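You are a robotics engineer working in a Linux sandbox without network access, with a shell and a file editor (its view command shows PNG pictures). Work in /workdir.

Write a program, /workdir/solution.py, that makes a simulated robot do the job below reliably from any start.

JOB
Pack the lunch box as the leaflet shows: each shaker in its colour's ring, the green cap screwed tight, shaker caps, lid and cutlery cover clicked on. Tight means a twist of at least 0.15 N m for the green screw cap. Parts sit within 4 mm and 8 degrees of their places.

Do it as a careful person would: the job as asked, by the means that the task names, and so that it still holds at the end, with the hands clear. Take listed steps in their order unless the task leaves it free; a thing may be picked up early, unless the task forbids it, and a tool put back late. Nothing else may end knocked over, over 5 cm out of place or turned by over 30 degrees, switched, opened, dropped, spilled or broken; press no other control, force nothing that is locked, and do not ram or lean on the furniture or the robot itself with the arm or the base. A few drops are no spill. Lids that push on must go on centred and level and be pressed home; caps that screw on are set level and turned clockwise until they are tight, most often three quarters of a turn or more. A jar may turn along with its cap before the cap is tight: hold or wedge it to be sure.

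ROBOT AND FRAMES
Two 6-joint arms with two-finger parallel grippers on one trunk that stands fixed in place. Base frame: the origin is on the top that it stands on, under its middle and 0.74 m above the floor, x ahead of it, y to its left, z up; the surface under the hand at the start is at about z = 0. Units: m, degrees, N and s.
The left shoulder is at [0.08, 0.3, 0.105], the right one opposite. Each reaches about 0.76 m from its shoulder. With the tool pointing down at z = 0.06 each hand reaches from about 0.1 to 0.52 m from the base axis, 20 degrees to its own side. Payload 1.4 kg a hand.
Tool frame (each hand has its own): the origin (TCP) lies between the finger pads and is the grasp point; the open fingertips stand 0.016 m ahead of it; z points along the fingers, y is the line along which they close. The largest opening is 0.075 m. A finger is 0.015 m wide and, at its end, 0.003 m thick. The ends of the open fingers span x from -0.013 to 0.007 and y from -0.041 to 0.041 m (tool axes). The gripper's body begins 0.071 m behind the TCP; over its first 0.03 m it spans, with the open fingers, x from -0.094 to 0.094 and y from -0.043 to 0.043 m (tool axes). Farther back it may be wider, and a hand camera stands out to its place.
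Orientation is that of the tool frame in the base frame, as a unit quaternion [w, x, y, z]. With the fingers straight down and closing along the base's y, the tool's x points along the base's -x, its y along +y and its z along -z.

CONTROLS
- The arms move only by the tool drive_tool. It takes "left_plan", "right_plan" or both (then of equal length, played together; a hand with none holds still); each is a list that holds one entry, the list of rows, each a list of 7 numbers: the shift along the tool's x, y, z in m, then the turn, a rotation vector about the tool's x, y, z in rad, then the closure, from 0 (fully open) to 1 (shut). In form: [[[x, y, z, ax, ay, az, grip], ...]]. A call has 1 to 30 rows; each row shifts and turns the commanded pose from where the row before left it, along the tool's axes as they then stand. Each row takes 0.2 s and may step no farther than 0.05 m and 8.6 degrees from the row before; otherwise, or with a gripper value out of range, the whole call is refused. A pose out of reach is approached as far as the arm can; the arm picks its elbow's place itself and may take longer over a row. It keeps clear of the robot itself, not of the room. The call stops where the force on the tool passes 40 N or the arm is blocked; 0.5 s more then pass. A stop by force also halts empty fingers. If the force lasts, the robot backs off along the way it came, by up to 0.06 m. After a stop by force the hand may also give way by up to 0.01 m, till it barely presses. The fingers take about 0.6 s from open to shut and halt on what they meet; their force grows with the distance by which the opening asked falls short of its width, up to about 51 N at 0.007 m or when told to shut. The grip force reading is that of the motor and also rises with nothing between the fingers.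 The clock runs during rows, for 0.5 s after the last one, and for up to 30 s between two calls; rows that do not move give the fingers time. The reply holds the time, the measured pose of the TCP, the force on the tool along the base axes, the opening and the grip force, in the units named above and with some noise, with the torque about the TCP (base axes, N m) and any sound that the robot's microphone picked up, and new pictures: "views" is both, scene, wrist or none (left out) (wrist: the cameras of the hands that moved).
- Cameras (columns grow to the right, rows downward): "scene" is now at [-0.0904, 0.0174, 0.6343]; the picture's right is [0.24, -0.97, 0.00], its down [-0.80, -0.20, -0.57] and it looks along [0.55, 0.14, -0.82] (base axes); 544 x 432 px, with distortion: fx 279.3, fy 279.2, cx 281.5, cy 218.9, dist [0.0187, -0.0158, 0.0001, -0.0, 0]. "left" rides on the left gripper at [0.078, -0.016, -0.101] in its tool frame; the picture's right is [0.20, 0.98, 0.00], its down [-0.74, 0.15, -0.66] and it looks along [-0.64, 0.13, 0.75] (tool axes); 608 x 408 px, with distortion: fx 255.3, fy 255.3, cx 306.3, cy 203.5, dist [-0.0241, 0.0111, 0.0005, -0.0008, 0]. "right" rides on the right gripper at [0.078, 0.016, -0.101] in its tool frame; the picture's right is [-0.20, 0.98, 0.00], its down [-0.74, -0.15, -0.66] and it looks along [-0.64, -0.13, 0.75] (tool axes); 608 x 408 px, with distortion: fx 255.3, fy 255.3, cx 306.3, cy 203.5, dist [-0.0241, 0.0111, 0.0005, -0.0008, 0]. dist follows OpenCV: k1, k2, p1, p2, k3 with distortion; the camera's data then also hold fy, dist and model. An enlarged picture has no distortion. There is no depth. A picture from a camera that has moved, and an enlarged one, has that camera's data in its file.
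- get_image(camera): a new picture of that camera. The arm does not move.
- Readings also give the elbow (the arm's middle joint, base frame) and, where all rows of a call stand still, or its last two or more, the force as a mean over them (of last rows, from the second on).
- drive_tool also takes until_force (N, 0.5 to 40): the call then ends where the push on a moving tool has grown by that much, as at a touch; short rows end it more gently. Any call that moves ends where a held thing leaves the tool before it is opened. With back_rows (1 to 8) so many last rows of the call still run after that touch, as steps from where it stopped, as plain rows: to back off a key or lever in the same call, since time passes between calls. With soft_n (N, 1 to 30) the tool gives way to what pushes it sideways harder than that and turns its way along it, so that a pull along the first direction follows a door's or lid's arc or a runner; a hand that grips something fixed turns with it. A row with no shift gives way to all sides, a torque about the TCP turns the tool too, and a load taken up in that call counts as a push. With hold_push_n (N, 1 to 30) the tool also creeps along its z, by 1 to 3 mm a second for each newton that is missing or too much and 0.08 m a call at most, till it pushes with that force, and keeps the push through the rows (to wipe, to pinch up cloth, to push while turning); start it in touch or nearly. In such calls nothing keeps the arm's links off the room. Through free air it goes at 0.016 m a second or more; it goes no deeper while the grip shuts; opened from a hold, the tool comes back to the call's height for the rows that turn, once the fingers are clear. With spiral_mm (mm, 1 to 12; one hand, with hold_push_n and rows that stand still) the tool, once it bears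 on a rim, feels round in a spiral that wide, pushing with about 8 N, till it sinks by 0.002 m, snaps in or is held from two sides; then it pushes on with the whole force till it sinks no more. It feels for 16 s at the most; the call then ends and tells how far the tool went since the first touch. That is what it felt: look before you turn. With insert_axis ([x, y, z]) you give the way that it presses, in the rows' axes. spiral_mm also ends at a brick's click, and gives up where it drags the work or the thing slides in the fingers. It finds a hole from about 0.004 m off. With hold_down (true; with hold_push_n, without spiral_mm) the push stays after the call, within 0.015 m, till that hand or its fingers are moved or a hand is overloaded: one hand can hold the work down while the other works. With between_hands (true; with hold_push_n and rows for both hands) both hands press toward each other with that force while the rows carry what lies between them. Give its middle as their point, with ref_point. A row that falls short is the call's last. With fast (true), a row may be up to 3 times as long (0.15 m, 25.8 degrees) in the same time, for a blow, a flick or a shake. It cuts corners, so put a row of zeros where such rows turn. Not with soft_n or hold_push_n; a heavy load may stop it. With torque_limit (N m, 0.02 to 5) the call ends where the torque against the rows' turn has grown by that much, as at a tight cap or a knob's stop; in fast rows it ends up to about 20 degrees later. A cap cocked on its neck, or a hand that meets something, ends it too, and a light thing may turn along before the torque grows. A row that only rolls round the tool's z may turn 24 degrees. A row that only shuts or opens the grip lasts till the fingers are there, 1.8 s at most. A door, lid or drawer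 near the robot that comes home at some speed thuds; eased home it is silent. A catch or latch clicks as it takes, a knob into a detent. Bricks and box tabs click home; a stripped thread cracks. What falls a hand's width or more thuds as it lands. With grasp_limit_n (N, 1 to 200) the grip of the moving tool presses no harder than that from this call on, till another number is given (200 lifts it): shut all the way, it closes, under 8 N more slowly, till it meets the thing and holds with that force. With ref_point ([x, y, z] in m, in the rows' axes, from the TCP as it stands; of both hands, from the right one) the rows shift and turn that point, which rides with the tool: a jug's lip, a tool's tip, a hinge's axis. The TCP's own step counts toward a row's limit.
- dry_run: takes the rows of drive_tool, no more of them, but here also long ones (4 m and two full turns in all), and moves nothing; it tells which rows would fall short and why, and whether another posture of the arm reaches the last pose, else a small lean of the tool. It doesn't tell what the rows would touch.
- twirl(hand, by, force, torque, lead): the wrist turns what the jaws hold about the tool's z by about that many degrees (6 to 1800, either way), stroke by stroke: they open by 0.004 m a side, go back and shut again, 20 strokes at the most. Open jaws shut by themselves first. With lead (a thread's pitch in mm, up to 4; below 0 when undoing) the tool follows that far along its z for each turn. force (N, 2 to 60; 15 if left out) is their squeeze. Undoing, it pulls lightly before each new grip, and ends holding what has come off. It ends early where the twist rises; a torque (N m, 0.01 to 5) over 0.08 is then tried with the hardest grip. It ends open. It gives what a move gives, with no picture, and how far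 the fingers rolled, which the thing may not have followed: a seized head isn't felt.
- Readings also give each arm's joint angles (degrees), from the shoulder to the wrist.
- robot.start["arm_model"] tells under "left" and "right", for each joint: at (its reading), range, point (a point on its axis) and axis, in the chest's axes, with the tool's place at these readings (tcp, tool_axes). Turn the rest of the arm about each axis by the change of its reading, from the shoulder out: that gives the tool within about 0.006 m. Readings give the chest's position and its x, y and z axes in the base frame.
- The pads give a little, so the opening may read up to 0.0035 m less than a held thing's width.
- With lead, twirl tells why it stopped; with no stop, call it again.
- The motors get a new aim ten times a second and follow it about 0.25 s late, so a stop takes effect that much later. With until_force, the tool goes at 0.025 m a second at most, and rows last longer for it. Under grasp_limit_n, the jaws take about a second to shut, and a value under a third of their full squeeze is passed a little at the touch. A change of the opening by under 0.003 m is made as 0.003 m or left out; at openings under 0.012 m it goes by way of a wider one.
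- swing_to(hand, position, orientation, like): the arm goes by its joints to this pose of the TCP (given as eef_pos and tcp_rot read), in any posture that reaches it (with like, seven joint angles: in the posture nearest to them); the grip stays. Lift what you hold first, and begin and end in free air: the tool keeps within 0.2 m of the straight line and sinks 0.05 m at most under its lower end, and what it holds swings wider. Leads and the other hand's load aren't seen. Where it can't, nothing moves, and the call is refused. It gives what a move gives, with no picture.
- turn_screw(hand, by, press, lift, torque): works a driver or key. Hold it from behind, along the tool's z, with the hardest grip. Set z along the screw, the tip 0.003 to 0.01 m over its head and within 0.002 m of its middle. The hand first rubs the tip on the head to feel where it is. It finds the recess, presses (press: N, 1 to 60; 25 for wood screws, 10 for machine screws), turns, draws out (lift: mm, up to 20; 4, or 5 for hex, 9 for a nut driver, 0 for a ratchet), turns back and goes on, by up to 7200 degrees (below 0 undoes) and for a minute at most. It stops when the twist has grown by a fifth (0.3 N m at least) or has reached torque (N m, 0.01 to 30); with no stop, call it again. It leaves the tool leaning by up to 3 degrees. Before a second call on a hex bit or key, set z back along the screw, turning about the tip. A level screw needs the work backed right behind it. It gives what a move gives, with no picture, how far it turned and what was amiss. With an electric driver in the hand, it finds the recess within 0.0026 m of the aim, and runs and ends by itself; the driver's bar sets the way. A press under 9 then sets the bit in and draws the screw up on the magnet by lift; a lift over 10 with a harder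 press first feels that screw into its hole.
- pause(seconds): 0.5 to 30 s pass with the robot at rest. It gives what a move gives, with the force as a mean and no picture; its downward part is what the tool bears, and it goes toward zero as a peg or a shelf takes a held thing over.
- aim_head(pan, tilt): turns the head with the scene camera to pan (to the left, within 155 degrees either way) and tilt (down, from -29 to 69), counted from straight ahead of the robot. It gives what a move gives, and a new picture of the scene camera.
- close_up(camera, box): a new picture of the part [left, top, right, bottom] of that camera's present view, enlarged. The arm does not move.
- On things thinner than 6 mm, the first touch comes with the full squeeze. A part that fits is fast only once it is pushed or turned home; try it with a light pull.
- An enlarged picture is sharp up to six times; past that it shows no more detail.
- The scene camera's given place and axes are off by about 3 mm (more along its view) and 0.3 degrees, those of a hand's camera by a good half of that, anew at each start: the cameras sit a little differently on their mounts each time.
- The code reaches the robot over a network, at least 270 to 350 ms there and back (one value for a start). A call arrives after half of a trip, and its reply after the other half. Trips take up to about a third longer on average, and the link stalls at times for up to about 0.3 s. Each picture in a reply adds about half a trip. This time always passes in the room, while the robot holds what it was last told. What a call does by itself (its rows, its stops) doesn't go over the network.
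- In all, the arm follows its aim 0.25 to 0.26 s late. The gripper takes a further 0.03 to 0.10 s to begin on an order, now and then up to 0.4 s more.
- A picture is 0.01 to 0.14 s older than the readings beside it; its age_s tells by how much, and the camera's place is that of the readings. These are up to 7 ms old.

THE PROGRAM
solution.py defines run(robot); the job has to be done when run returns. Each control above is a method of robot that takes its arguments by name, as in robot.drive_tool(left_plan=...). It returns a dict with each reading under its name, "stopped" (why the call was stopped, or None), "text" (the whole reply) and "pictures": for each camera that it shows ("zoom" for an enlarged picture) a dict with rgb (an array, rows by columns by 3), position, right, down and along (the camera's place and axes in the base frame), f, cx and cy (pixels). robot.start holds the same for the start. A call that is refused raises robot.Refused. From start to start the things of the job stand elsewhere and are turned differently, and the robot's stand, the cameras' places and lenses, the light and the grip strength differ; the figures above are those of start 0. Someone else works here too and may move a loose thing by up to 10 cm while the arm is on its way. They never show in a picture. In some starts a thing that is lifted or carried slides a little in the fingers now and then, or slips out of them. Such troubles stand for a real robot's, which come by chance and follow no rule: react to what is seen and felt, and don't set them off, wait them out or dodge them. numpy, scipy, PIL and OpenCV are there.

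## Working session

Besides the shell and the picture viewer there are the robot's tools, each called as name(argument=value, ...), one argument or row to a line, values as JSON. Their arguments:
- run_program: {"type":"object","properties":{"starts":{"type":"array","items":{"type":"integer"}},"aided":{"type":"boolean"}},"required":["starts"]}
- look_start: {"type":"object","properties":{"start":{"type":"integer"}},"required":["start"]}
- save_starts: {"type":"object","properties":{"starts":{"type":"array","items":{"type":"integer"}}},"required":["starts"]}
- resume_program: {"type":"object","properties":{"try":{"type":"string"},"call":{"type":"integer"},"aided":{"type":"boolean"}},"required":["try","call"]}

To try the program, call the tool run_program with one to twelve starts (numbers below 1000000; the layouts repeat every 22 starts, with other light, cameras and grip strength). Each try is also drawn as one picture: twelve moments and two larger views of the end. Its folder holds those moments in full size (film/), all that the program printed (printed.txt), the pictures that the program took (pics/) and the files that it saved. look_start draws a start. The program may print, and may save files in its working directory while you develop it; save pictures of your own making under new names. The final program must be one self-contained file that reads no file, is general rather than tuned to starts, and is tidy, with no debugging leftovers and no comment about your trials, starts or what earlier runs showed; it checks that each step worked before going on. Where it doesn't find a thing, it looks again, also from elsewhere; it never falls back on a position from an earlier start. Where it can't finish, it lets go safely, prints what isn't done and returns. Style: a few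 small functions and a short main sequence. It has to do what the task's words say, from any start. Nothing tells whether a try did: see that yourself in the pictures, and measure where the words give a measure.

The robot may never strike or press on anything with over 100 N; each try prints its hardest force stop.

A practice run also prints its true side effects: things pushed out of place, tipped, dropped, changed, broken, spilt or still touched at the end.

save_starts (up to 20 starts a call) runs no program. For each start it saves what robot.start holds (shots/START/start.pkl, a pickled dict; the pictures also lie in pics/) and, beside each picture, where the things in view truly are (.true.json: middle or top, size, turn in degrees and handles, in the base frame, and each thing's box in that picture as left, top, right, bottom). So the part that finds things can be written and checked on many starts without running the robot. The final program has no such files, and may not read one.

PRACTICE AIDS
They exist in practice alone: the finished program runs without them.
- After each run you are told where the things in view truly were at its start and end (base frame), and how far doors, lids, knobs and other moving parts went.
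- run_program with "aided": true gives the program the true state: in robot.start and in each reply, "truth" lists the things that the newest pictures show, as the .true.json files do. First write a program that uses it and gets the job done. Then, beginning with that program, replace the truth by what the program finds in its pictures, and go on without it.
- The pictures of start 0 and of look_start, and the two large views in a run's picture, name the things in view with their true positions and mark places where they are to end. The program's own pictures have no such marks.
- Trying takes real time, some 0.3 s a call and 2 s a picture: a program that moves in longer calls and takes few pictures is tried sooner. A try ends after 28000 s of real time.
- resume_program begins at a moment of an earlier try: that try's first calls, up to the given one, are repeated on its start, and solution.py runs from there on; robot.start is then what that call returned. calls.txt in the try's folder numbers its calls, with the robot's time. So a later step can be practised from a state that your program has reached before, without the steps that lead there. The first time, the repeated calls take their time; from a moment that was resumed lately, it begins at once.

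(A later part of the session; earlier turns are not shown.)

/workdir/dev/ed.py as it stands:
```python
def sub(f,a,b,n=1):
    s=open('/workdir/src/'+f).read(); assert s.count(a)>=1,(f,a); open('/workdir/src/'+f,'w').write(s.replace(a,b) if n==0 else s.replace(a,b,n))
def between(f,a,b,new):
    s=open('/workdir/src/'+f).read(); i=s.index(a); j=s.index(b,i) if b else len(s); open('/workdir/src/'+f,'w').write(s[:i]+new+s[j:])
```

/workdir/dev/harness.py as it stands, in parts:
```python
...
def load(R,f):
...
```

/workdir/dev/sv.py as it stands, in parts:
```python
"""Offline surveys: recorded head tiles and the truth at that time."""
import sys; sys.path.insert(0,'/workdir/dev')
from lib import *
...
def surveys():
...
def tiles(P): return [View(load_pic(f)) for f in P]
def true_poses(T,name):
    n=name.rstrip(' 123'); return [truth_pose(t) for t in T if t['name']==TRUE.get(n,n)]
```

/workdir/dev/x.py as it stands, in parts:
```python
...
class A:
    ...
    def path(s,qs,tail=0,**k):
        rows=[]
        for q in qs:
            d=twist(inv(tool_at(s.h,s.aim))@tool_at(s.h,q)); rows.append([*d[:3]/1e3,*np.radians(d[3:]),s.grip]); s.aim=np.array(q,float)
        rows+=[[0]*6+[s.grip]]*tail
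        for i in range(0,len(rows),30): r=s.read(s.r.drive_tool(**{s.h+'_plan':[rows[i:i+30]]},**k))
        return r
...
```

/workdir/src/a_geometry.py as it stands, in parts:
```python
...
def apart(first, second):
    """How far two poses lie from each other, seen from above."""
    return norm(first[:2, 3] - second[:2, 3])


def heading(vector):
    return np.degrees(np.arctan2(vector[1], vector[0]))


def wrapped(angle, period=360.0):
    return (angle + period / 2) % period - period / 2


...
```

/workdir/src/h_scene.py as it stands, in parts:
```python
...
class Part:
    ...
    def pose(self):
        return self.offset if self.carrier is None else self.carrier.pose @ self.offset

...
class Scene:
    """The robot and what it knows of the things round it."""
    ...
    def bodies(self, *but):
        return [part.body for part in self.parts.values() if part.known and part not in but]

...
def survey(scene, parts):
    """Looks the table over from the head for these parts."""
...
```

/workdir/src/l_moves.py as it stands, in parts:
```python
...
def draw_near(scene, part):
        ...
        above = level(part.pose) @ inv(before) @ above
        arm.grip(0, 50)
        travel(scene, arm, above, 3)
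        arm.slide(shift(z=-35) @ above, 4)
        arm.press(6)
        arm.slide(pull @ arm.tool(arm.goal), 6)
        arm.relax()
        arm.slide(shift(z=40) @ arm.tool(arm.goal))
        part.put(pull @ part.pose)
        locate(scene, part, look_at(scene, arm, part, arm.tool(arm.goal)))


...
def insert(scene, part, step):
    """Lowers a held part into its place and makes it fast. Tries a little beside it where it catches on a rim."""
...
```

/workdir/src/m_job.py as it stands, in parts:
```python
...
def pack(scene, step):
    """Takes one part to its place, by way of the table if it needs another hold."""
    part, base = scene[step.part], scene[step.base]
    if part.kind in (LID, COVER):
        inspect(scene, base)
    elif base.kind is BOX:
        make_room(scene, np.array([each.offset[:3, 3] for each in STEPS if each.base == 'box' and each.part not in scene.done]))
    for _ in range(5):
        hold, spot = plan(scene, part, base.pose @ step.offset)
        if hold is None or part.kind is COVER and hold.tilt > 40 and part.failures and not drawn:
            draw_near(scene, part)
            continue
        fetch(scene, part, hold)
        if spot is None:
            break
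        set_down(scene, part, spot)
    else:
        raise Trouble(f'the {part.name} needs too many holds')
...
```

```bash
cd /workdir; cat > /tmp/e.py <<'E'
import sys; sys.path.insert(0,'/workdir/dev')
from ed import *
sub('m_job.py',' and part.failures and not drawn:',' and part.failures:')
sub('l_moves.py','''        part.put(pull @ part.pose)
''','''        part.put(pull @ part.pose)
        part.failures.clear()
''')
E
python3 /tmp/e.py; cat > tmp/s3.py <<'E'
import sys; sys.path.insert(0,'/workdir/dev')
from sv import *
G=lib.__dict__
class Fake: start=pickle.load(open('shots/0/start.pkl','rb'))
seen=set()
for d,P,T in surveys()[int(sys.argv[1])::2]:
    scene=Scene(Fake()); V=tiles(P); t0=time.time()
    for a in scene.arms: a.joints=PARKED if '008' not in d else np.array([-140,35,60,60,90,0.])
    for v in V: v.screens=[b for a in scene.arms for b in a.bodies()]
    G['head_view']=lambda s,pan,c: V if pan==70 else []
    survey(scene,scene.parts.values()); out=[]
    for n,p in scene.parts.items():
        tp=true_poses(T,n)
        if not p.known: out.append(n+' MISSING')
        elif tp and p.kind.holds:
            t=min(tp,key=lambda t:apart(t,p.pose)); a=abs(wrapped(heading(t[:,0])-heading(p.pose[:,0]),p.kind.period)) if p.kind.period else 0
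            if apart(t,p.pose)>14 or a>8: out.append('%s %.0fmm %.0fdeg %s'%(n,apart(t,p.pose),a,p.pose[:2,3].round()))
    print(d.split('/')[-1],'%.0fs'%(time.time()-t0),out,flush=True)
E
python3 tmp/s3.py 0 > tmp/d1.txt 2>&1 & python3 tmp/s3.py 1 > tmp/d2.txt 2>&1; wait; cat tmp/d1.txt tmp/d2.txt | sort
```

```text
012_start0 13s []
012_start1 15s []
012_start16 16s ['pepper shaker MISSING', 'white cap 425mm 0deg [349. 580.]']
012_start2 13s []
012_start4 13s []
014_start1 15s []
014_start5 16s []
014_start9 13s []
018_start1 14s []
018_start18 14s []
018_start7 12s []
018_start9 14s []
019_start0 12s []
019_start1 12s []
019_start18 14s []
019_start7 13s []
020_start0 13s []
020_start13 13s []
020_start16 12s ['pepper shaker MISSING', 'white cap 437mm 0deg [392. 421.]']
020_start2 13s []
020_start3 13s []
020_start4 13s []
021_start22 13s []
021_start24 13s []
021_start26 14s []
021_start27 14s []
021_start35 12s ['ice pack 36mm 89deg [619. 104.]']
021_start38 13s ['pepper shaker MISSING', 'white cap 437mm 0deg [392. 425.]', 'fork 15mm 1deg [281. 744.]']
```

```bash
cd /workdir; ls; ls src dev tmp runs; wc -l src/*; cat solution.py; cat dev/harness.py
```

```text
dev
pics
runs
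shots
solution.py
src
start0
tmp
dev:
__pycache__
at.py
brief.py
calls.py
ed.py
harness.py
held.py
kin.py
lib.py
mont.py
rect.py
replay.py
sh.sh
sv.py
top.py
util.py
wrapper.py
x.py

runs:
002_start1
003_start0
004_start0
005_start0
006_start0
007_start0
007_start4
007_start8
008_start1
008_start12
008_start13
008_start14
008_start16
008_start18
008_start2
008_start3
008_start5
008_start6
008_start7
008_start9
009_start0
009_start4
009_start8
010_start8
011_start8
012_start0
012_start1
012_start16
012_start2
012_start4
013_start1
014_start1
014_start5
014_start9
015_start1
015_start5
016_start9
017_start9
018_start1
018_start18
018_start7
018_start9
019_start0
019_start1
019_start18
019_start7
020_start0
020_start13
020_start16
020_start2
020_start3
020_start4
021_start22
021_start24
021_start26
021_start27
021_start35
021_start38
022_start1
022_start5
022_start9

src:
a_geometry.py
b_solids.py
c_parts.py
d_fit.py
e_kin.py
f_search.py
g_arm.py
h_scene.py
i_route.py
j_calibrate.py
k_plan.py
l_moves.py
m_job.py

tmp:
a.png
an1.py
an2.py
b.png
boxpose.npy
c1.py
c6.png
c9.png
c_parts_param.py
cal.pkl
cr.py
d1.txt
d2.txt
d_0.txt
d_13.txt
d_14.txt
d_16.txt
d_3.txt
d_4.txt
dry.py
f1.py
f2.py
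f3.py
feet.py
fits
fr1.py
g1.py
g2.py
g3.py
g4.py
gd.py
gd2.py
gd3.py
gd4.py
h1.py
k1.py
k2.py
k3.py
k4.py
k5.py
kin0.py
l1.py
l1.txt
l2.py
l3.py
l4.py
l5.py
lag1.py
lag2.py
lag3.py
lag4.py
lag5.py
lag6.py
lag7.py
lagD.pkl
layout1.pkl
layout12.pkl
layout13.pkl
layout14.pkl
layout16.pkl
layout18.pkl
layout2.pkl
layout3.pkl
layout5.pkl
layout6.pkl
layout7.pkl
layout9.pkl
lf23.png
lf24.png
lf28.png
lf30.png
lf34.png
lf35.png
log.txt
m0.png
m1.png
m1.py
o1.py
p1.py
p1.txt
p2.py
pf.py
plan.py
pred.pkl
r1.py
r2.py
rows.py
s1.py
s2.py
s3.py
self.py
self2.py
show.py
src_019
src_020
st.py
t1.py
tints.pkl
tr.py
v1.py
v2.py
v3.py
v4.py
v5.py
v6.py
v7.py
w1.py
   66 src/a_geometry.py
  117 src/b_solids.py
  107 src/c_parts.py
  199 src/d_fit.py
   99 src/e_kin.py
   72 src/f_search.py
  185 src/g_arm.py
  122 src/h_scene.py
  106 src/i_route.py
  104 src/j_calibrate.py
   92 src/k_plan.py
  400 src/l_moves.py
  118 src/m_job.py
 1787 total
import sys; sys.path.insert(0,'/workdir/dev')
from harness import *
@main
def run(R):
    scene=R.scene=Scene(R)
    get_ready(scene); save(scene,'calibrated')
    R.aim_head(pan=heading(scene['box'].pose[:,3]-HEAD)*.6,tilt=55)
    log('survey',survey_errors(R,scene))
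    work(scene); finish(scene)
"""Development wrapper: logs calls, saves fit overlays, pickles the scene at checkpoints."""
import sys,traceback,types
sys.path.insert(0,'/workdir/dev')
import lib
from lib import *
G=lib.__dict__
LOG=open('log.txt','w',buffering=1)
def log(*a): print(*a,file=LOG)
KNOWN={'time','chest position','chest axes','head pan, tilt',''}
class Rec:
    def __init__(s,robot): s.r=robot; s.Refused=robot.Refused; s.start=robot.start; s.n=0; s.truth={}; s.log=[]; s.t=0; s.kept=[]; s.lags=[]; s.see(robot.start)
    scene=None; cap=800
    def keep(s,view,part,fit):
        v=copy(view); v.__dict__={k:x for k,x in v.__dict__.items() if k not in('smooth','tint','screens')}; v._likeness={}
        s.kept.append(dict(n=s.n,view=v,name=part.name,guess=fit.guess,pose=fit.pose,tool=part.carrier.pose,hand=part.carrier.hand,parts={n:p.pose for n,p in s.scene.parts.items() if p.known},truth=dict(s.fresh)))
    def mark(s,scene,step):
        log('  TRUE',inbox(s,scene[step.part])); save(scene,step.part)
    def see(s,r):
        seen={}
        for t in r.get('truth') or []: seen.setdefault(t['name'],[]).append(t)
        s.truth.update(seen); s.fresh=seen
    def __getattr__(s,n):
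        if n.startswith('__'): raise AttributeError(n)
        def f(**k):
            s.n+=1
            if s.n>s.cap: raise KeyboardInterrupt('cap')
            r=getattr(s.r,n)(**k); s.see(r); s.last=r; s.t=r.get('time',s.t)
            s.log.append((s.n,n,{a:b for a,b in k.items()},{a:b for a,b in r.items() if a not in('pictures',)}))
            if n=='drive_tool' and s.scene:
                for a in s.scene.arms:
                    if a.hand+'_plan' in k: s.lags.append((s.n,a.hand,a.joints.copy(),joints_for(a.hand,reading(r,a.hand)),a.aim.copy(),a.goal.copy(),a.sense.copy(),0,a.push,len(k[a.hand+'_plan'][0])))
            if r.get('stopped'): log('#%d STOP'%s.n,r['stopped'])
            t=r.get('text','')
            for l in t.split('\n'):
                if l.split(':')[0] not in KNOWN and not l.startswith(('stops so far','stopped in','left_','right_','left joints','right joints')) and n in('drive_tool','swing_to'): log('#%d'%s.n,l[:200])
            return r
        return f
TRUE={'box':'lunch box','lid':'lunch box lid','cover':'cutlery cover','frittata':'frittata square','tomato':'orange tomato','pot':'dressing pot','green cap':'green screw cap','white cap':'white shaker cap','black cap':'black shaker cap','spoon':'travel spoon','fork':'travel fork'}
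def true_of(R,part):
    n=part.name.rstrip(' 123'); T=[truth_pose(t) for t in R.truth.get(TRUE.get(n,n),[])]
    return min(T,key=lambda t:norm(t[:3,3]-part.pose[:3,3])) if T and part.known else None
def err(R,part,at=None):
    t=true_of(R,part); at=part.pose if at is None else at
    if t is None: return None
    return np.r_[at[:3,3]-t[:3,3],wrapped(heading(at[:,0])-heading(t[:,0]),part.kind.period) if part.kind.period else 0].round(1)
def save(scene,name):
    ix={id(a):a.hand for a in scene.arms}; ix.update({id(p):p.name for p in scene.parts.values()})
    d=dict(n=scene.robot.n,origin=getattr(scene,'origin',os.getcwd()),arms=[{k:v for k,v in a.__dict__.items() if k not in('robot','frame')} for a in scene.arms],
      parts={n:dict({k:v for k,v in p.__dict__.items() if k not in('kind','carrier','hold')},carrier=ix.get(id(p.carrier))) for n,p in scene.parts.items()},
      scene={k:v for k,v in scene.__dict__.items() if k not in('robot','arms','parts')})
    pickle.dump(d,open('ck_%s.pkl'%name.replace(' ','_'),'wb')); log('== checkpoint',name,'call',scene.robot.n,'t',scene.robot.t,'cpu %.0f'%time.process_time())
def load(R,f):
    d=pickle.load(open(f,'rb')); scene=Scene.__new__(Scene); scene.robot=R; scene.arms=[]; scene.__dict__.update(d.get('scene',{})); scene.origin=d.get('origin',os.path.dirname(f))
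    for a in d['arms']:
        arm=Arm.__new__(Arm); arm.__dict__.update(push=0,refused=[],heard=''); arm.__dict__.update(a); arm.robot=R; scene.arms.append(arm)
        if 'frame' not in a: arm.frame=View(load_pic(scene.origin+'/pics/000_%s.png'%arm.hand))
        else: arm.frame=a['frame']
    scene.parts={n:Part(n,G['THINGS'][n]) for n in d['parts']}
    ix={a.hand:a for a in scene.arms}; ix.update(scene.parts)
    for n,p in d['parts'].items(): scene.parts[n].__dict__.update(p,carrier=ix.get(p['carrier']))
    if R is not None: R.n=d['n']; R.scene=scene
    return scene
def main(fn):
    def run(robot):
        R=Rec(robot); G['print']=log
        try: fn(R)
        except BaseException: traceback.print_exc(file=LOG); print(traceback.format_exc()[-600:])
        pickle.dump(R.log,open('log.pkl','wb')); pickle.dump(R.lags,open('lags.pkl','wb')); pickle.dump([dict(k,view=k['view'].__dict__) for k in R.kept],open('kept.pkl','wb')); import resource; print('calls',R.n,'t',R.t,'cpu %.0f'%time.process_time(),'MB',resource.getrusage(0).ru_maxrss//1000)
    return run
# ---- overlays of every fit made through refit
_refit=G['refit']; os.makedirs('fits',exist_ok=True)
def refit(scene,part,view,*a,**k):
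    f=_refit(scene,part,view,*a,**k)
    if scene.robot is not None and getattr(f,'outlines',None):
        im=cv2.resize(view.rgb,None,fx=2,fy=2,interpolation=cv2.INTER_CUBIC); o=f.outlines[0]; P=view.pixels(carried(f.pose,o.points))*2+.5
        for p,c in zip(P,o.coloured): cv2.circle(im,(int(p[0]*16),int(p[1]*16)),14,(255,0,255) if c else (255,255,0),-1,cv2.LINE_AA,4)
        lo=np.maximum(P.min(0)-60,0).astype(int); hi=(P.max(0)+60).astype(int)
        refit.n+=1; cv2.imwrite('fits/%03d_%d_%s.jpg'%(scene.robot.n,refit.n%10,part.name.replace(' ','_')),im[lo[1]:hi[1],lo[0]:hi[0],::-1])
    return f
refit.n=0; G['refit']=refit
def inbox(R,part,base='lunch box'):
    n=part.name.rstrip(' 123'); T=R.truth.get(TRUE.get(n,n),[]); b=R.truth.get(base)
    if not T or not b or not part.known: return None
    t=min(T,key=lambda t:norm(truth_pose(t)[:3,3]-part.pose[:3,3]))
    return '%s tilt %s top %.0f%s'%(twist(inv(truth_pose(b[0]))@truth_pose(t))[[0,1,2,5]].round(1),t['tilt'],1000*t['foot_top_z'][1],'' if t['name'] in R.fresh and base in R.fresh else ' stale')
def survey_errors(R,scene):
    E={n:err(R,p) if p.known else 'MISSING' for n,p in scene.parts.items() if p.kind.holds}
    G_=[e for e in E.values() if isinstance(e,np.ndarray)]
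    if not G_: return [n for n,e in E.items() if isinstance(e,str)]
    m=np.median(G_,0)*(1,1,0,0)
    return m[:2],{n:e if isinstance(e,str) else (e-m).round() for n,e in E.items() if isinstance(e,str) or e is not None and abs(e-m).max()>4}
```

```bash
cd /workdir; cat src/a_geometry.py src/b_solids.py src/c_parts.py
```

```text
"""Packs the lunch box as its leaflet shows. Lengths are in mm, angles in degrees; a pose is a 4 x 4 matrix."""
from collections import namedtuple
from contextlib import suppress
from copy import copy
from functools import cached_property, lru_cache
from itertools import product

import cv2
import numpy as np
from numpy.linalg import inv, norm
from scipy.optimize import least_squares
from scipy.spatial import ConvexHull
from scipy.spatial.distance import cdist
from scipy.spatial.transform import Rotation

cv2.setNumThreads(1)


# ---------------------------------------------------------------- poses

def pose(shift=(0, 0, 0), turn=(0, 0, 0)):
    """The pose with this shift and this rotation vector."""
    result = np.eye(4)
    result[:3, :3] = cv2.Rodrigues(np.radians(np.asarray(turn, float)))[0]
    result[:3, 3] = shift
    return result


def shift(x=0.0, y=0.0, z=0.0):
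    return pose((x, y, z))


def turn(x=0.0, y=0.0, z=0.0):
    return pose(turn=(x, y, z))


def twist(of):
    """The shift and the rotation vector of a pose, as six numbers."""
    return np.r_[of[:3, 3], Rotation.from_matrix(of[:3, :3]).as_rotvec(degrees=True)]


def carried(by, points):
    return np.asarray(points, float) @ by[:3, :3].T + by[:3, 3]


def apart(first, second):
    """How far two poses lie from each other, seen from above."""
    return norm(first[:2, 3] - second[:2, 3])


def heading(vector):
    return np.degrees(np.arctan2(vector[1], vector[0]))


def wrapped(angle, period=360.0):
    return (angle + period / 2) % period - period / 2


def lean(of):
    """The angle between a pose's z axis and the upright."""
    return np.degrees(np.arccos(np.clip(of[2, 2], -1, 1)))


def level(of, z=None):
    """The upright pose at the same place and with the same heading."""
    return pose((of[0, 3], of[1, 3], of[2, 3] if z is None else z), (0, 0, heading(of[:, 0])))
# ---------------------------------------------------------------- solids

def block(length, width, low, high, x=0.0, y=0.0):
    return np.array([(x + i * length / 2, y + j * width / 2, z) for i in (-1, 1) for j in (-1, 1) for z in (low, high)])


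def lathe(profile, x=0.0, y=0.0, sides=24):
    """The points of a round body, from pairs of radius and height."""
    angle = np.arange(sides) * 2 * np.pi / sides
    return np.vstack([np.c_[x + r * np.cos(angle), y + r * np.sin(angle), np.full(sides, z)] for r, z in profile])


def drum(radius, low, high, x=0.0, y=0.0):
    return lathe([(radius, low), (radius, high)], x, y)


def globe(radius):
    return lathe([(radius * np.cos(a), radius * np.sin(a)) for a in np.radians(np.arange(-81, 82, 18))], sides=20)


def rounded(length, width, low, high, radius, x=0.0, y=0.0):
    """A block with all edges rounded."""
    corners = block(length - 2 * radius, width - 2 * radius, low + radius, high - radius, x, y)
    bulge = lathe([(radius * np.cos(a), radius * np.sin(a)) for a in np.radians([-90, -60, -30, 0, 30, 60, 90])], sides=12)
    return (corners[:, None] + bulge).reshape(-1, 3)


class Solid:
    """A convex body of one colour, less a convex hollow that opens where it meets the body's faces."""

    def __init__(self, colour, points, hollow=None):
        self.colour = colour
        self.points = np.asarray(points, float)
        self.middle = (self.points.min(0) + self.points.max(0)) / 2
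        self.radius = norm(self.points - self.middle, axis=1).max()
        hulls = [ConvexHull(p) for p in (points, hollow) if p is not None]
        self.planes = [np.unique(hull.equations.round(5), axis=0) for hull in hulls]
        self.edges = np.concatenate([self._edges(hull) for hull in hulls])
        if hollow is not None:
            outer, inner = self.planes
            self.planes[1] = inner[norm(inner[:, None] - outer, axis=2).min(1) > 1e-3]

    @staticmethod
    def _edges(hull):
        """For each edge: its two ends and the normals of its two faces."""
        face, corner = np.nonzero(hull.neighbors > np.arange(len(hull.neighbors))[:, None])
        ends = [hull.points[hull.simplices[face, (corner + k) % 3]] for k in (1, 2)]
        normals = [hull.equations[face, :3], hull.equations[hull.neighbors[face, corner], :3]]
        return np.stack(ends + normals, 1)[(normals[0] * normals[1]).sum(1) < 0.9999]

    @staticmethod
    def _span(planes, eye, rays):
        """Where rays enter and leave a convex hull, and the faces there."""
        slope = rays @ planes[:, :3].T
        reach = -(planes[:, :3] @ eye + planes[:, 3]) / np.where(slope == 0, 1e-12, slope)
        enter, leave = np.where(slope < 0, reach, -np.inf), np.where(slope >= 0, reach, np.inf)
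        return enter.max(1), leave.min(1), planes[enter.argmax(1), :3], -planes[leave.argmin(1), :3]

    def hit(self, eye, rays):
        """How far unit rays go to this solid (infinite where they miss it), and its normal there."""
        depth, normal = np.full(len(rays), np.inf), np.zeros((len(rays), 3))
        way = self.middle - eye
        near = way @ way - (rays @ way) ** 2 < self.radius ** 2
        if near.any():
            enter, leave, facing, _ = self._span(self.planes[0], eye, rays[near])
            if len(self.planes) > 1:
                first, last, _, inner = self._span(self.planes[1], eye, rays[near])
                through = (first <= enter + 0.01) & (last > enter)
                enter, facing = np.where(through, last, enter), np.where(through[:, None], inner, facing)
            depth[near], normal[near] = np.where((enter < leave - 0.01) & (enter > 0), enter, np.inf), facing
        return depth, normal

    def distance(self, points):
        """How far points lie outside this solid, at the least."""
        outside = [(points @ planes[:, :3].T + planes[:, 3]).max(-1) for planes in self.planes]
        return outside[0] if len(outside) == 1 else np.maximum(outside[0], -outside[1])

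    def rim(self, count):
        """Points round the footprint: their places, their outward normals, and the solid's bottom and top there."""
        corners = self.points[ConvexHull(self.points[:, :2]).vertices, :2]
        sides = np.roll(corners, -1, 0) - corners
        lengths = norm(sides, axis=1)
        ends = np.sqrt(lengths).cumsum()
        mark = (np.arange(count) + 0.5) * ends[-1] / count
        side = np.searchsorted(ends, mark)
        places = corners[side] + sides[side] * (1 - (ends[side] - mark) / np.sqrt(lengths[side]))[:, None]
        normals = sides[side, ::-1] * (1, -1) / lengths[side, None]
        spans = [self._span(self.planes[0], np.r_[point, 0], np.array([[0, 0, 1.0]]))[:2] for point in places - 1.2 * normals]
        return places, normals, np.array(spans)[..., 0]


def cast(bodies, eye, rays):
    """Traces unit rays to bodies (pairs of solids and pose). Gives depth, colour name and normal for each ray."""
    depth, colour, normal = np.full(len(rays), np.inf), np.full(len(rays), 'wood', 'U8'), np.zeros((len(rays), 3))
    for solids, at in bodies:
        own_eye, own_rays = carried(inv(at), eye), rays @ at[:3, :3]
        for solid in solids:
            reach, facing = solid.hit(own_eye, own_rays)
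            nearer = reach < depth
            depth[nearer], colour[nearer], normal[nearer] = reach[nearer], solid.colour, facing[nearer] @ at[:3, :3].T
    return depth, colour, normal


def clearance(points, margins, bodies):
    """For each set of points: how far all of them keep from the table and from the bodies, beyond their margins."""
    gaps = points[..., 2] - margins + 8
    low, high = (points - margins[:, None]).min((0, 1)) - 20, (points + margins[:, None]).max((0, 1)) + 20
    for solids, at in bodies:
        for solid in solids:
            corners = carried(at, solid.points)
            if (corners.min(0) > high).any() or (corners.max(0) < low).any():
                continue
            near = ((points - carried(at, solid.middle)) ** 2).sum(-1) < (solid.radius + margins + 20) ** 2
            if near.any():
                apart = solid.distance(carried(inv(at), points[near])) - np.broadcast_to(margins, near.shape)[near]
                gaps[near] = np.minimum(gaps[near], apart)
    return np.minimum(gaps.min(-1), 20)
# ---------------------------------------------------------------- parts

# For each colour: its tint less that of the table's wood, and how much that varies.
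COLOURS = {
    'wood': ((0, 0, 0), (0.45, 0.04, 0.06)),
    'teal': ((-0.5, -0.85, 0.27), (0.6, 0.22, 0.08)),
    'white': ((0.25, -0.12, 0.21), (0.3, 0.04, 0.05)),
    'black': ((-1.3, -0.08, 0.17), (0.3, 0.1, 0.1)),
    'steel': ((-0.27, -0.11, 0.18), (0.2, 0.04, 0.05)),
    'green': ((-0.33, -0.55, -0.65), (0.4, 0.12, 0.2)),
    'orange': ((-0.29, 0.43, -0.58), (0.4, 0.08, 0.2)),
    'tomato': ((-0.33, 0.18, -1.2), (0.4, 0.06, 0.3)),
    'blue': ((-0.15, -0.62, 0.65), (0.4, 0.14, 0.12)),
    'yellow': ((-0.1, 0.02, -0.39), (0.3, 0.1, 0.11)),
    'amber': ((-0.69, 0.1, -0.6), (0.3, 0.05, 0.18)),
    'slate': ((-0.23, -0.21, 0.47), (0.35, 0.06, 0.06)),
    'walnut': ((-1.0, 0.18, -0.15), (0.3, 0.06, 0.08)),
    'oak': ((-0.4, 0.06, -0.12), (0.3, 0.05, 0.08)),
    'robot': ((-1.2, -0.1, 0.2), (0.4, 0.1, 0.1)),
}


class Kind:
    """A kind of thing, with its origin under its middle and x along its length.

    It looks the same after a turn by `period` (0: round). The first `telling` solids are those to search for, in
    steps of `step`, at the height `foot`; a find needs that `merit`. Each of the `holds` is a heading, a place along
    and across it, and the width there; the fingers cover the heights `pads` and close with `force`."""

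    def __init__(self, solids, period, step, telling=1, merit=0.45, foot=0, holds=(), pads=(0, 0), force=50):
        self.solids, self.period, self.step, self.merit, self.foot = solids, period, step, merit, foot
        self.holds, self.pads, self.force, self.soft = holds, pads, force, force < 5
        self.rims = [(solid.colour, *solid.rim(32 // telling)) for solid in solids[:telling]]
        self.hem = np.concatenate([np.c_[places, spans[:, k]] for _, places, _, spans in self.rims for k in (0, 1)])
        self.points = np.concatenate([solid.points for solid in solids])
        self.radius, self.height = norm(self.points[:, :2], axis=1).max(), self.points[:, 2].max()
        self.thin = np.ptp(self.points[:, 1]) < 5


def ring(colour, bore, x):
    """A ring on the box's floor, with its lead-in."""
    return [Solid(colour, drum(bore + 3, FLOOR, 11.1, x, ROW), drum(bore, FLOOR, 11.1, x, ROW)),
            Solid(colour, drum(bore + 3, 11.1, 13.3, x, ROW), lathe([(bore, 11.1), (bore + 2.8, 13.3)], x, ROW))]


def slot(angle, wall):
    """The two ribs on a wall of the box that take a divider."""
    profile = ((2, FLOOR), (5, FLOOR), (2, 35.5), (5, 39.5), (4.2, 39.5))
    return [Solid('teal', carried(turn(z=angle), [(x, side * y, z) for x in (wall - 5, wall) for y, z in profile])) for side in (-1, 1)]


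def shaker(colour):
    solids = [Solid(colour, drum(10, 0, 35.5)), Solid('steel', lathe([(8.1, 35.5), (8.1, 40.5), (7, 42.7)]))]
    return Kind(solids, 0, 2.5, 2, holds=[(0, 0, 0, 20)], pads=(19, 35), force=25)


def shaker_cap(colour):
    return Kind([Solid(colour, lathe([(11.9, 0), (11.9, 11.2), (7, 12)]))], 0, 2.5, holds=[(0, 0, 0, 23.8)], pads=(1.5, 11))


def cutlery(colour, head):
    solids = [Solid(colour, rounded(93, 10.2, 0, 8, 2.8, -21)), Solid(colour, head)]
    return Kind(solids, 360, 3, 2, foot=12, holds=[(0, -5, 0, 10), (180, 5, 0, 10)], pads=(1, 8), force=25)


def divider(length, notch, places):
    solids = [Solid('white', block(length, 3, 0, 36), block(4, 3, notch, notch + 18))]
    return Kind(solids, 180, 5, foot=6, holds=[(0, x, 0, 3) for x in places], pads=(20, 36), force=25)


FLOOR, ROW = 3.6, 35.75
POT_X, SALT_X, PEPPER_X, SEATS_X = 28.6, 66.6, 95.3, (88.7, 22.9, 55.8)
BOX = Kind([Solid('teal', block(226, 146, 0, 42), block(220, 140, FLOOR, 42)),
            *ring('white', 10.75, SALT_X), *ring('black', 10.75, PEPPER_X), *ring('teal', 20.75, POT_X),
            *slot(0, 110), *slot(90, 70), *slot(180, 110), *slot(270, 70),
            *(Solid('teal', drum(11, FLOOR, 5.5, x, -ROW), drum(8, FLOOR, 5.5, x, -ROW)) for x in SEATS_X)], 360, 9,
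           holds=[(angle, 25, across, 3) for angle, across in ((0, 71.5), (0, -71.5), (180, 71.5), (180, -71.5))], pads=(26, 42))
LID = Kind([Solid('teal', block(233.5, 153.5, 0, 25)),
            Solid('teal', np.r_[block(149.5, 55.5, 25, 35.8), block(145.3, 51.3, 38, 38)], block(144.5, 50.5, 25, 38)),
            Solid('teal', block(144.5, 2.6, 25, 34.3))], 180, 9, holds=[(0, 0, 0, 55.5)], pads=(27, 38))
COVER = Kind([Solid('white', block(157, 62.6, 0, 9)), Solid('white', block(48.5, 11.4, 9, 20))], 180, 5,
             holds=[(0, 0, 0, 12), (90, 0, 0, 50)], pads=(10.5, 20))
LONG_DIVIDER, SHORT_DIVIDER = divider(219, 18, [0]), divider(139, 0, [-18, 28])
ICE_PACK = Kind([Solid('blue', rounded(92, 45, 0, 36, 3.5))], 180, 5, holds=[(0, 0, 0, 45)], pads=(19, 33), force=25)
FRITTATA = Kind([Solid('yellow', rounded(43, 43, 0, 30, 3))], 90, 4, holds=[(0, 0, 0, 43)], pads=(13, 28), force=3)
TOMATO = Kind([Solid('tomato', globe(12.3) + (0, 0, 12))], 0, 2.5, holds=[(0, 0, 0, 24)], pads=(7, 18), force=3)
POT = Kind([Solid('amber', drum(20, 0, 34)), Solid('white', lathe([(17.2, 34), (17.2, 42.7), (16, 44)]), drum(14, 34, 44))],
           0, 2.5, 2, holds=[(0, 0, 0, 40)], pads=(18, 34), force=15)
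SALT, PEPPER, WHITE_CAP, BLACK_CAP = shaker('white'), shaker('black'), shaker_cap('white'), shaker_cap('black')
GREEN_CAP = Kind([Solid('green', lathe([(21.2, 0), (21.2, 11.9), (18.5, 15.5)]))], 0, 3, holds=[(0, 0, 0, 43)], pads=(1.5, 12))
SPOON = cutlery('green', lathe([(6, 0.2), (10, 8)]) * (2.24, 1, 1) + (46, 0, 0))
FORK = cutlery('orange', np.r_[block(31.5, 20, 2.5, 5.5, 51.75), block(1, 9, 2.5, 5.5, 25.5)])

LEAFLET = Kind([Solid('teal', carried(turn(y=30), block(0.6, 94.5, 13, 75, -0.3, -150))),
                Solid('white', [(x, y, z) for x, z in ((0, 0), (151, 262), (186, 0)) for y in (-213, 213)])], 360, 8)
BOARD = Kind([Solid('walnut', block(240, 226, 0, 10)), Solid('yellow', block(214, 200, 10, 40))], 180, 9, merit=0.2)
TRAY = Kind([Solid('slate', block(146, 62, 0, 6))], 180, 6)
DISH = Kind([Solid('white', block(163, 46, 0, 6))], 180, 5)
RACK = Kind([Solid('oak', block(100, 15, 0, 19, 0, y)) for y in (-31, -13, 13, 31)], 180, 5)
REST = Kind([Solid('oak', block(10, 86, 0, 12, x)) for x in (-42, 42)], 180, 5)
RACKED = Kind([Solid('white', block(219, 3, 6, 42, 0, 22)), Solid('white', block(139, 3, 6, 42, 0, -22)), *RACK.solids], 360, 5, 2)

THINGS = {'leaflet': LEAFLET, 'box': BOX, 'lid': LID, 'cover': COVER, 'rack': RACK, 'long divider': LONG_DIVIDER,
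          'short divider': SHORT_DIVIDER, 'board': BOARD, 'tray': TRAY, 'dish': DISH, 'ice pack': ICE_PACK,
          'frittata 1': FRITTATA, 'frittata 2': FRITTATA, 'tomato 1': TOMATO, 'tomato 2': TOMATO, 'tomato 3': TOMATO,
          'pot': POT, 'salt shaker': SALT, 'pepper shaker': PEPPER, 'green cap': GREEN_CAP, 'white cap': WHITE_CAP,
          'black cap': BLACK_CAP, 'spoon': SPOON, 'fork': FORK, 'rest': REST}
```

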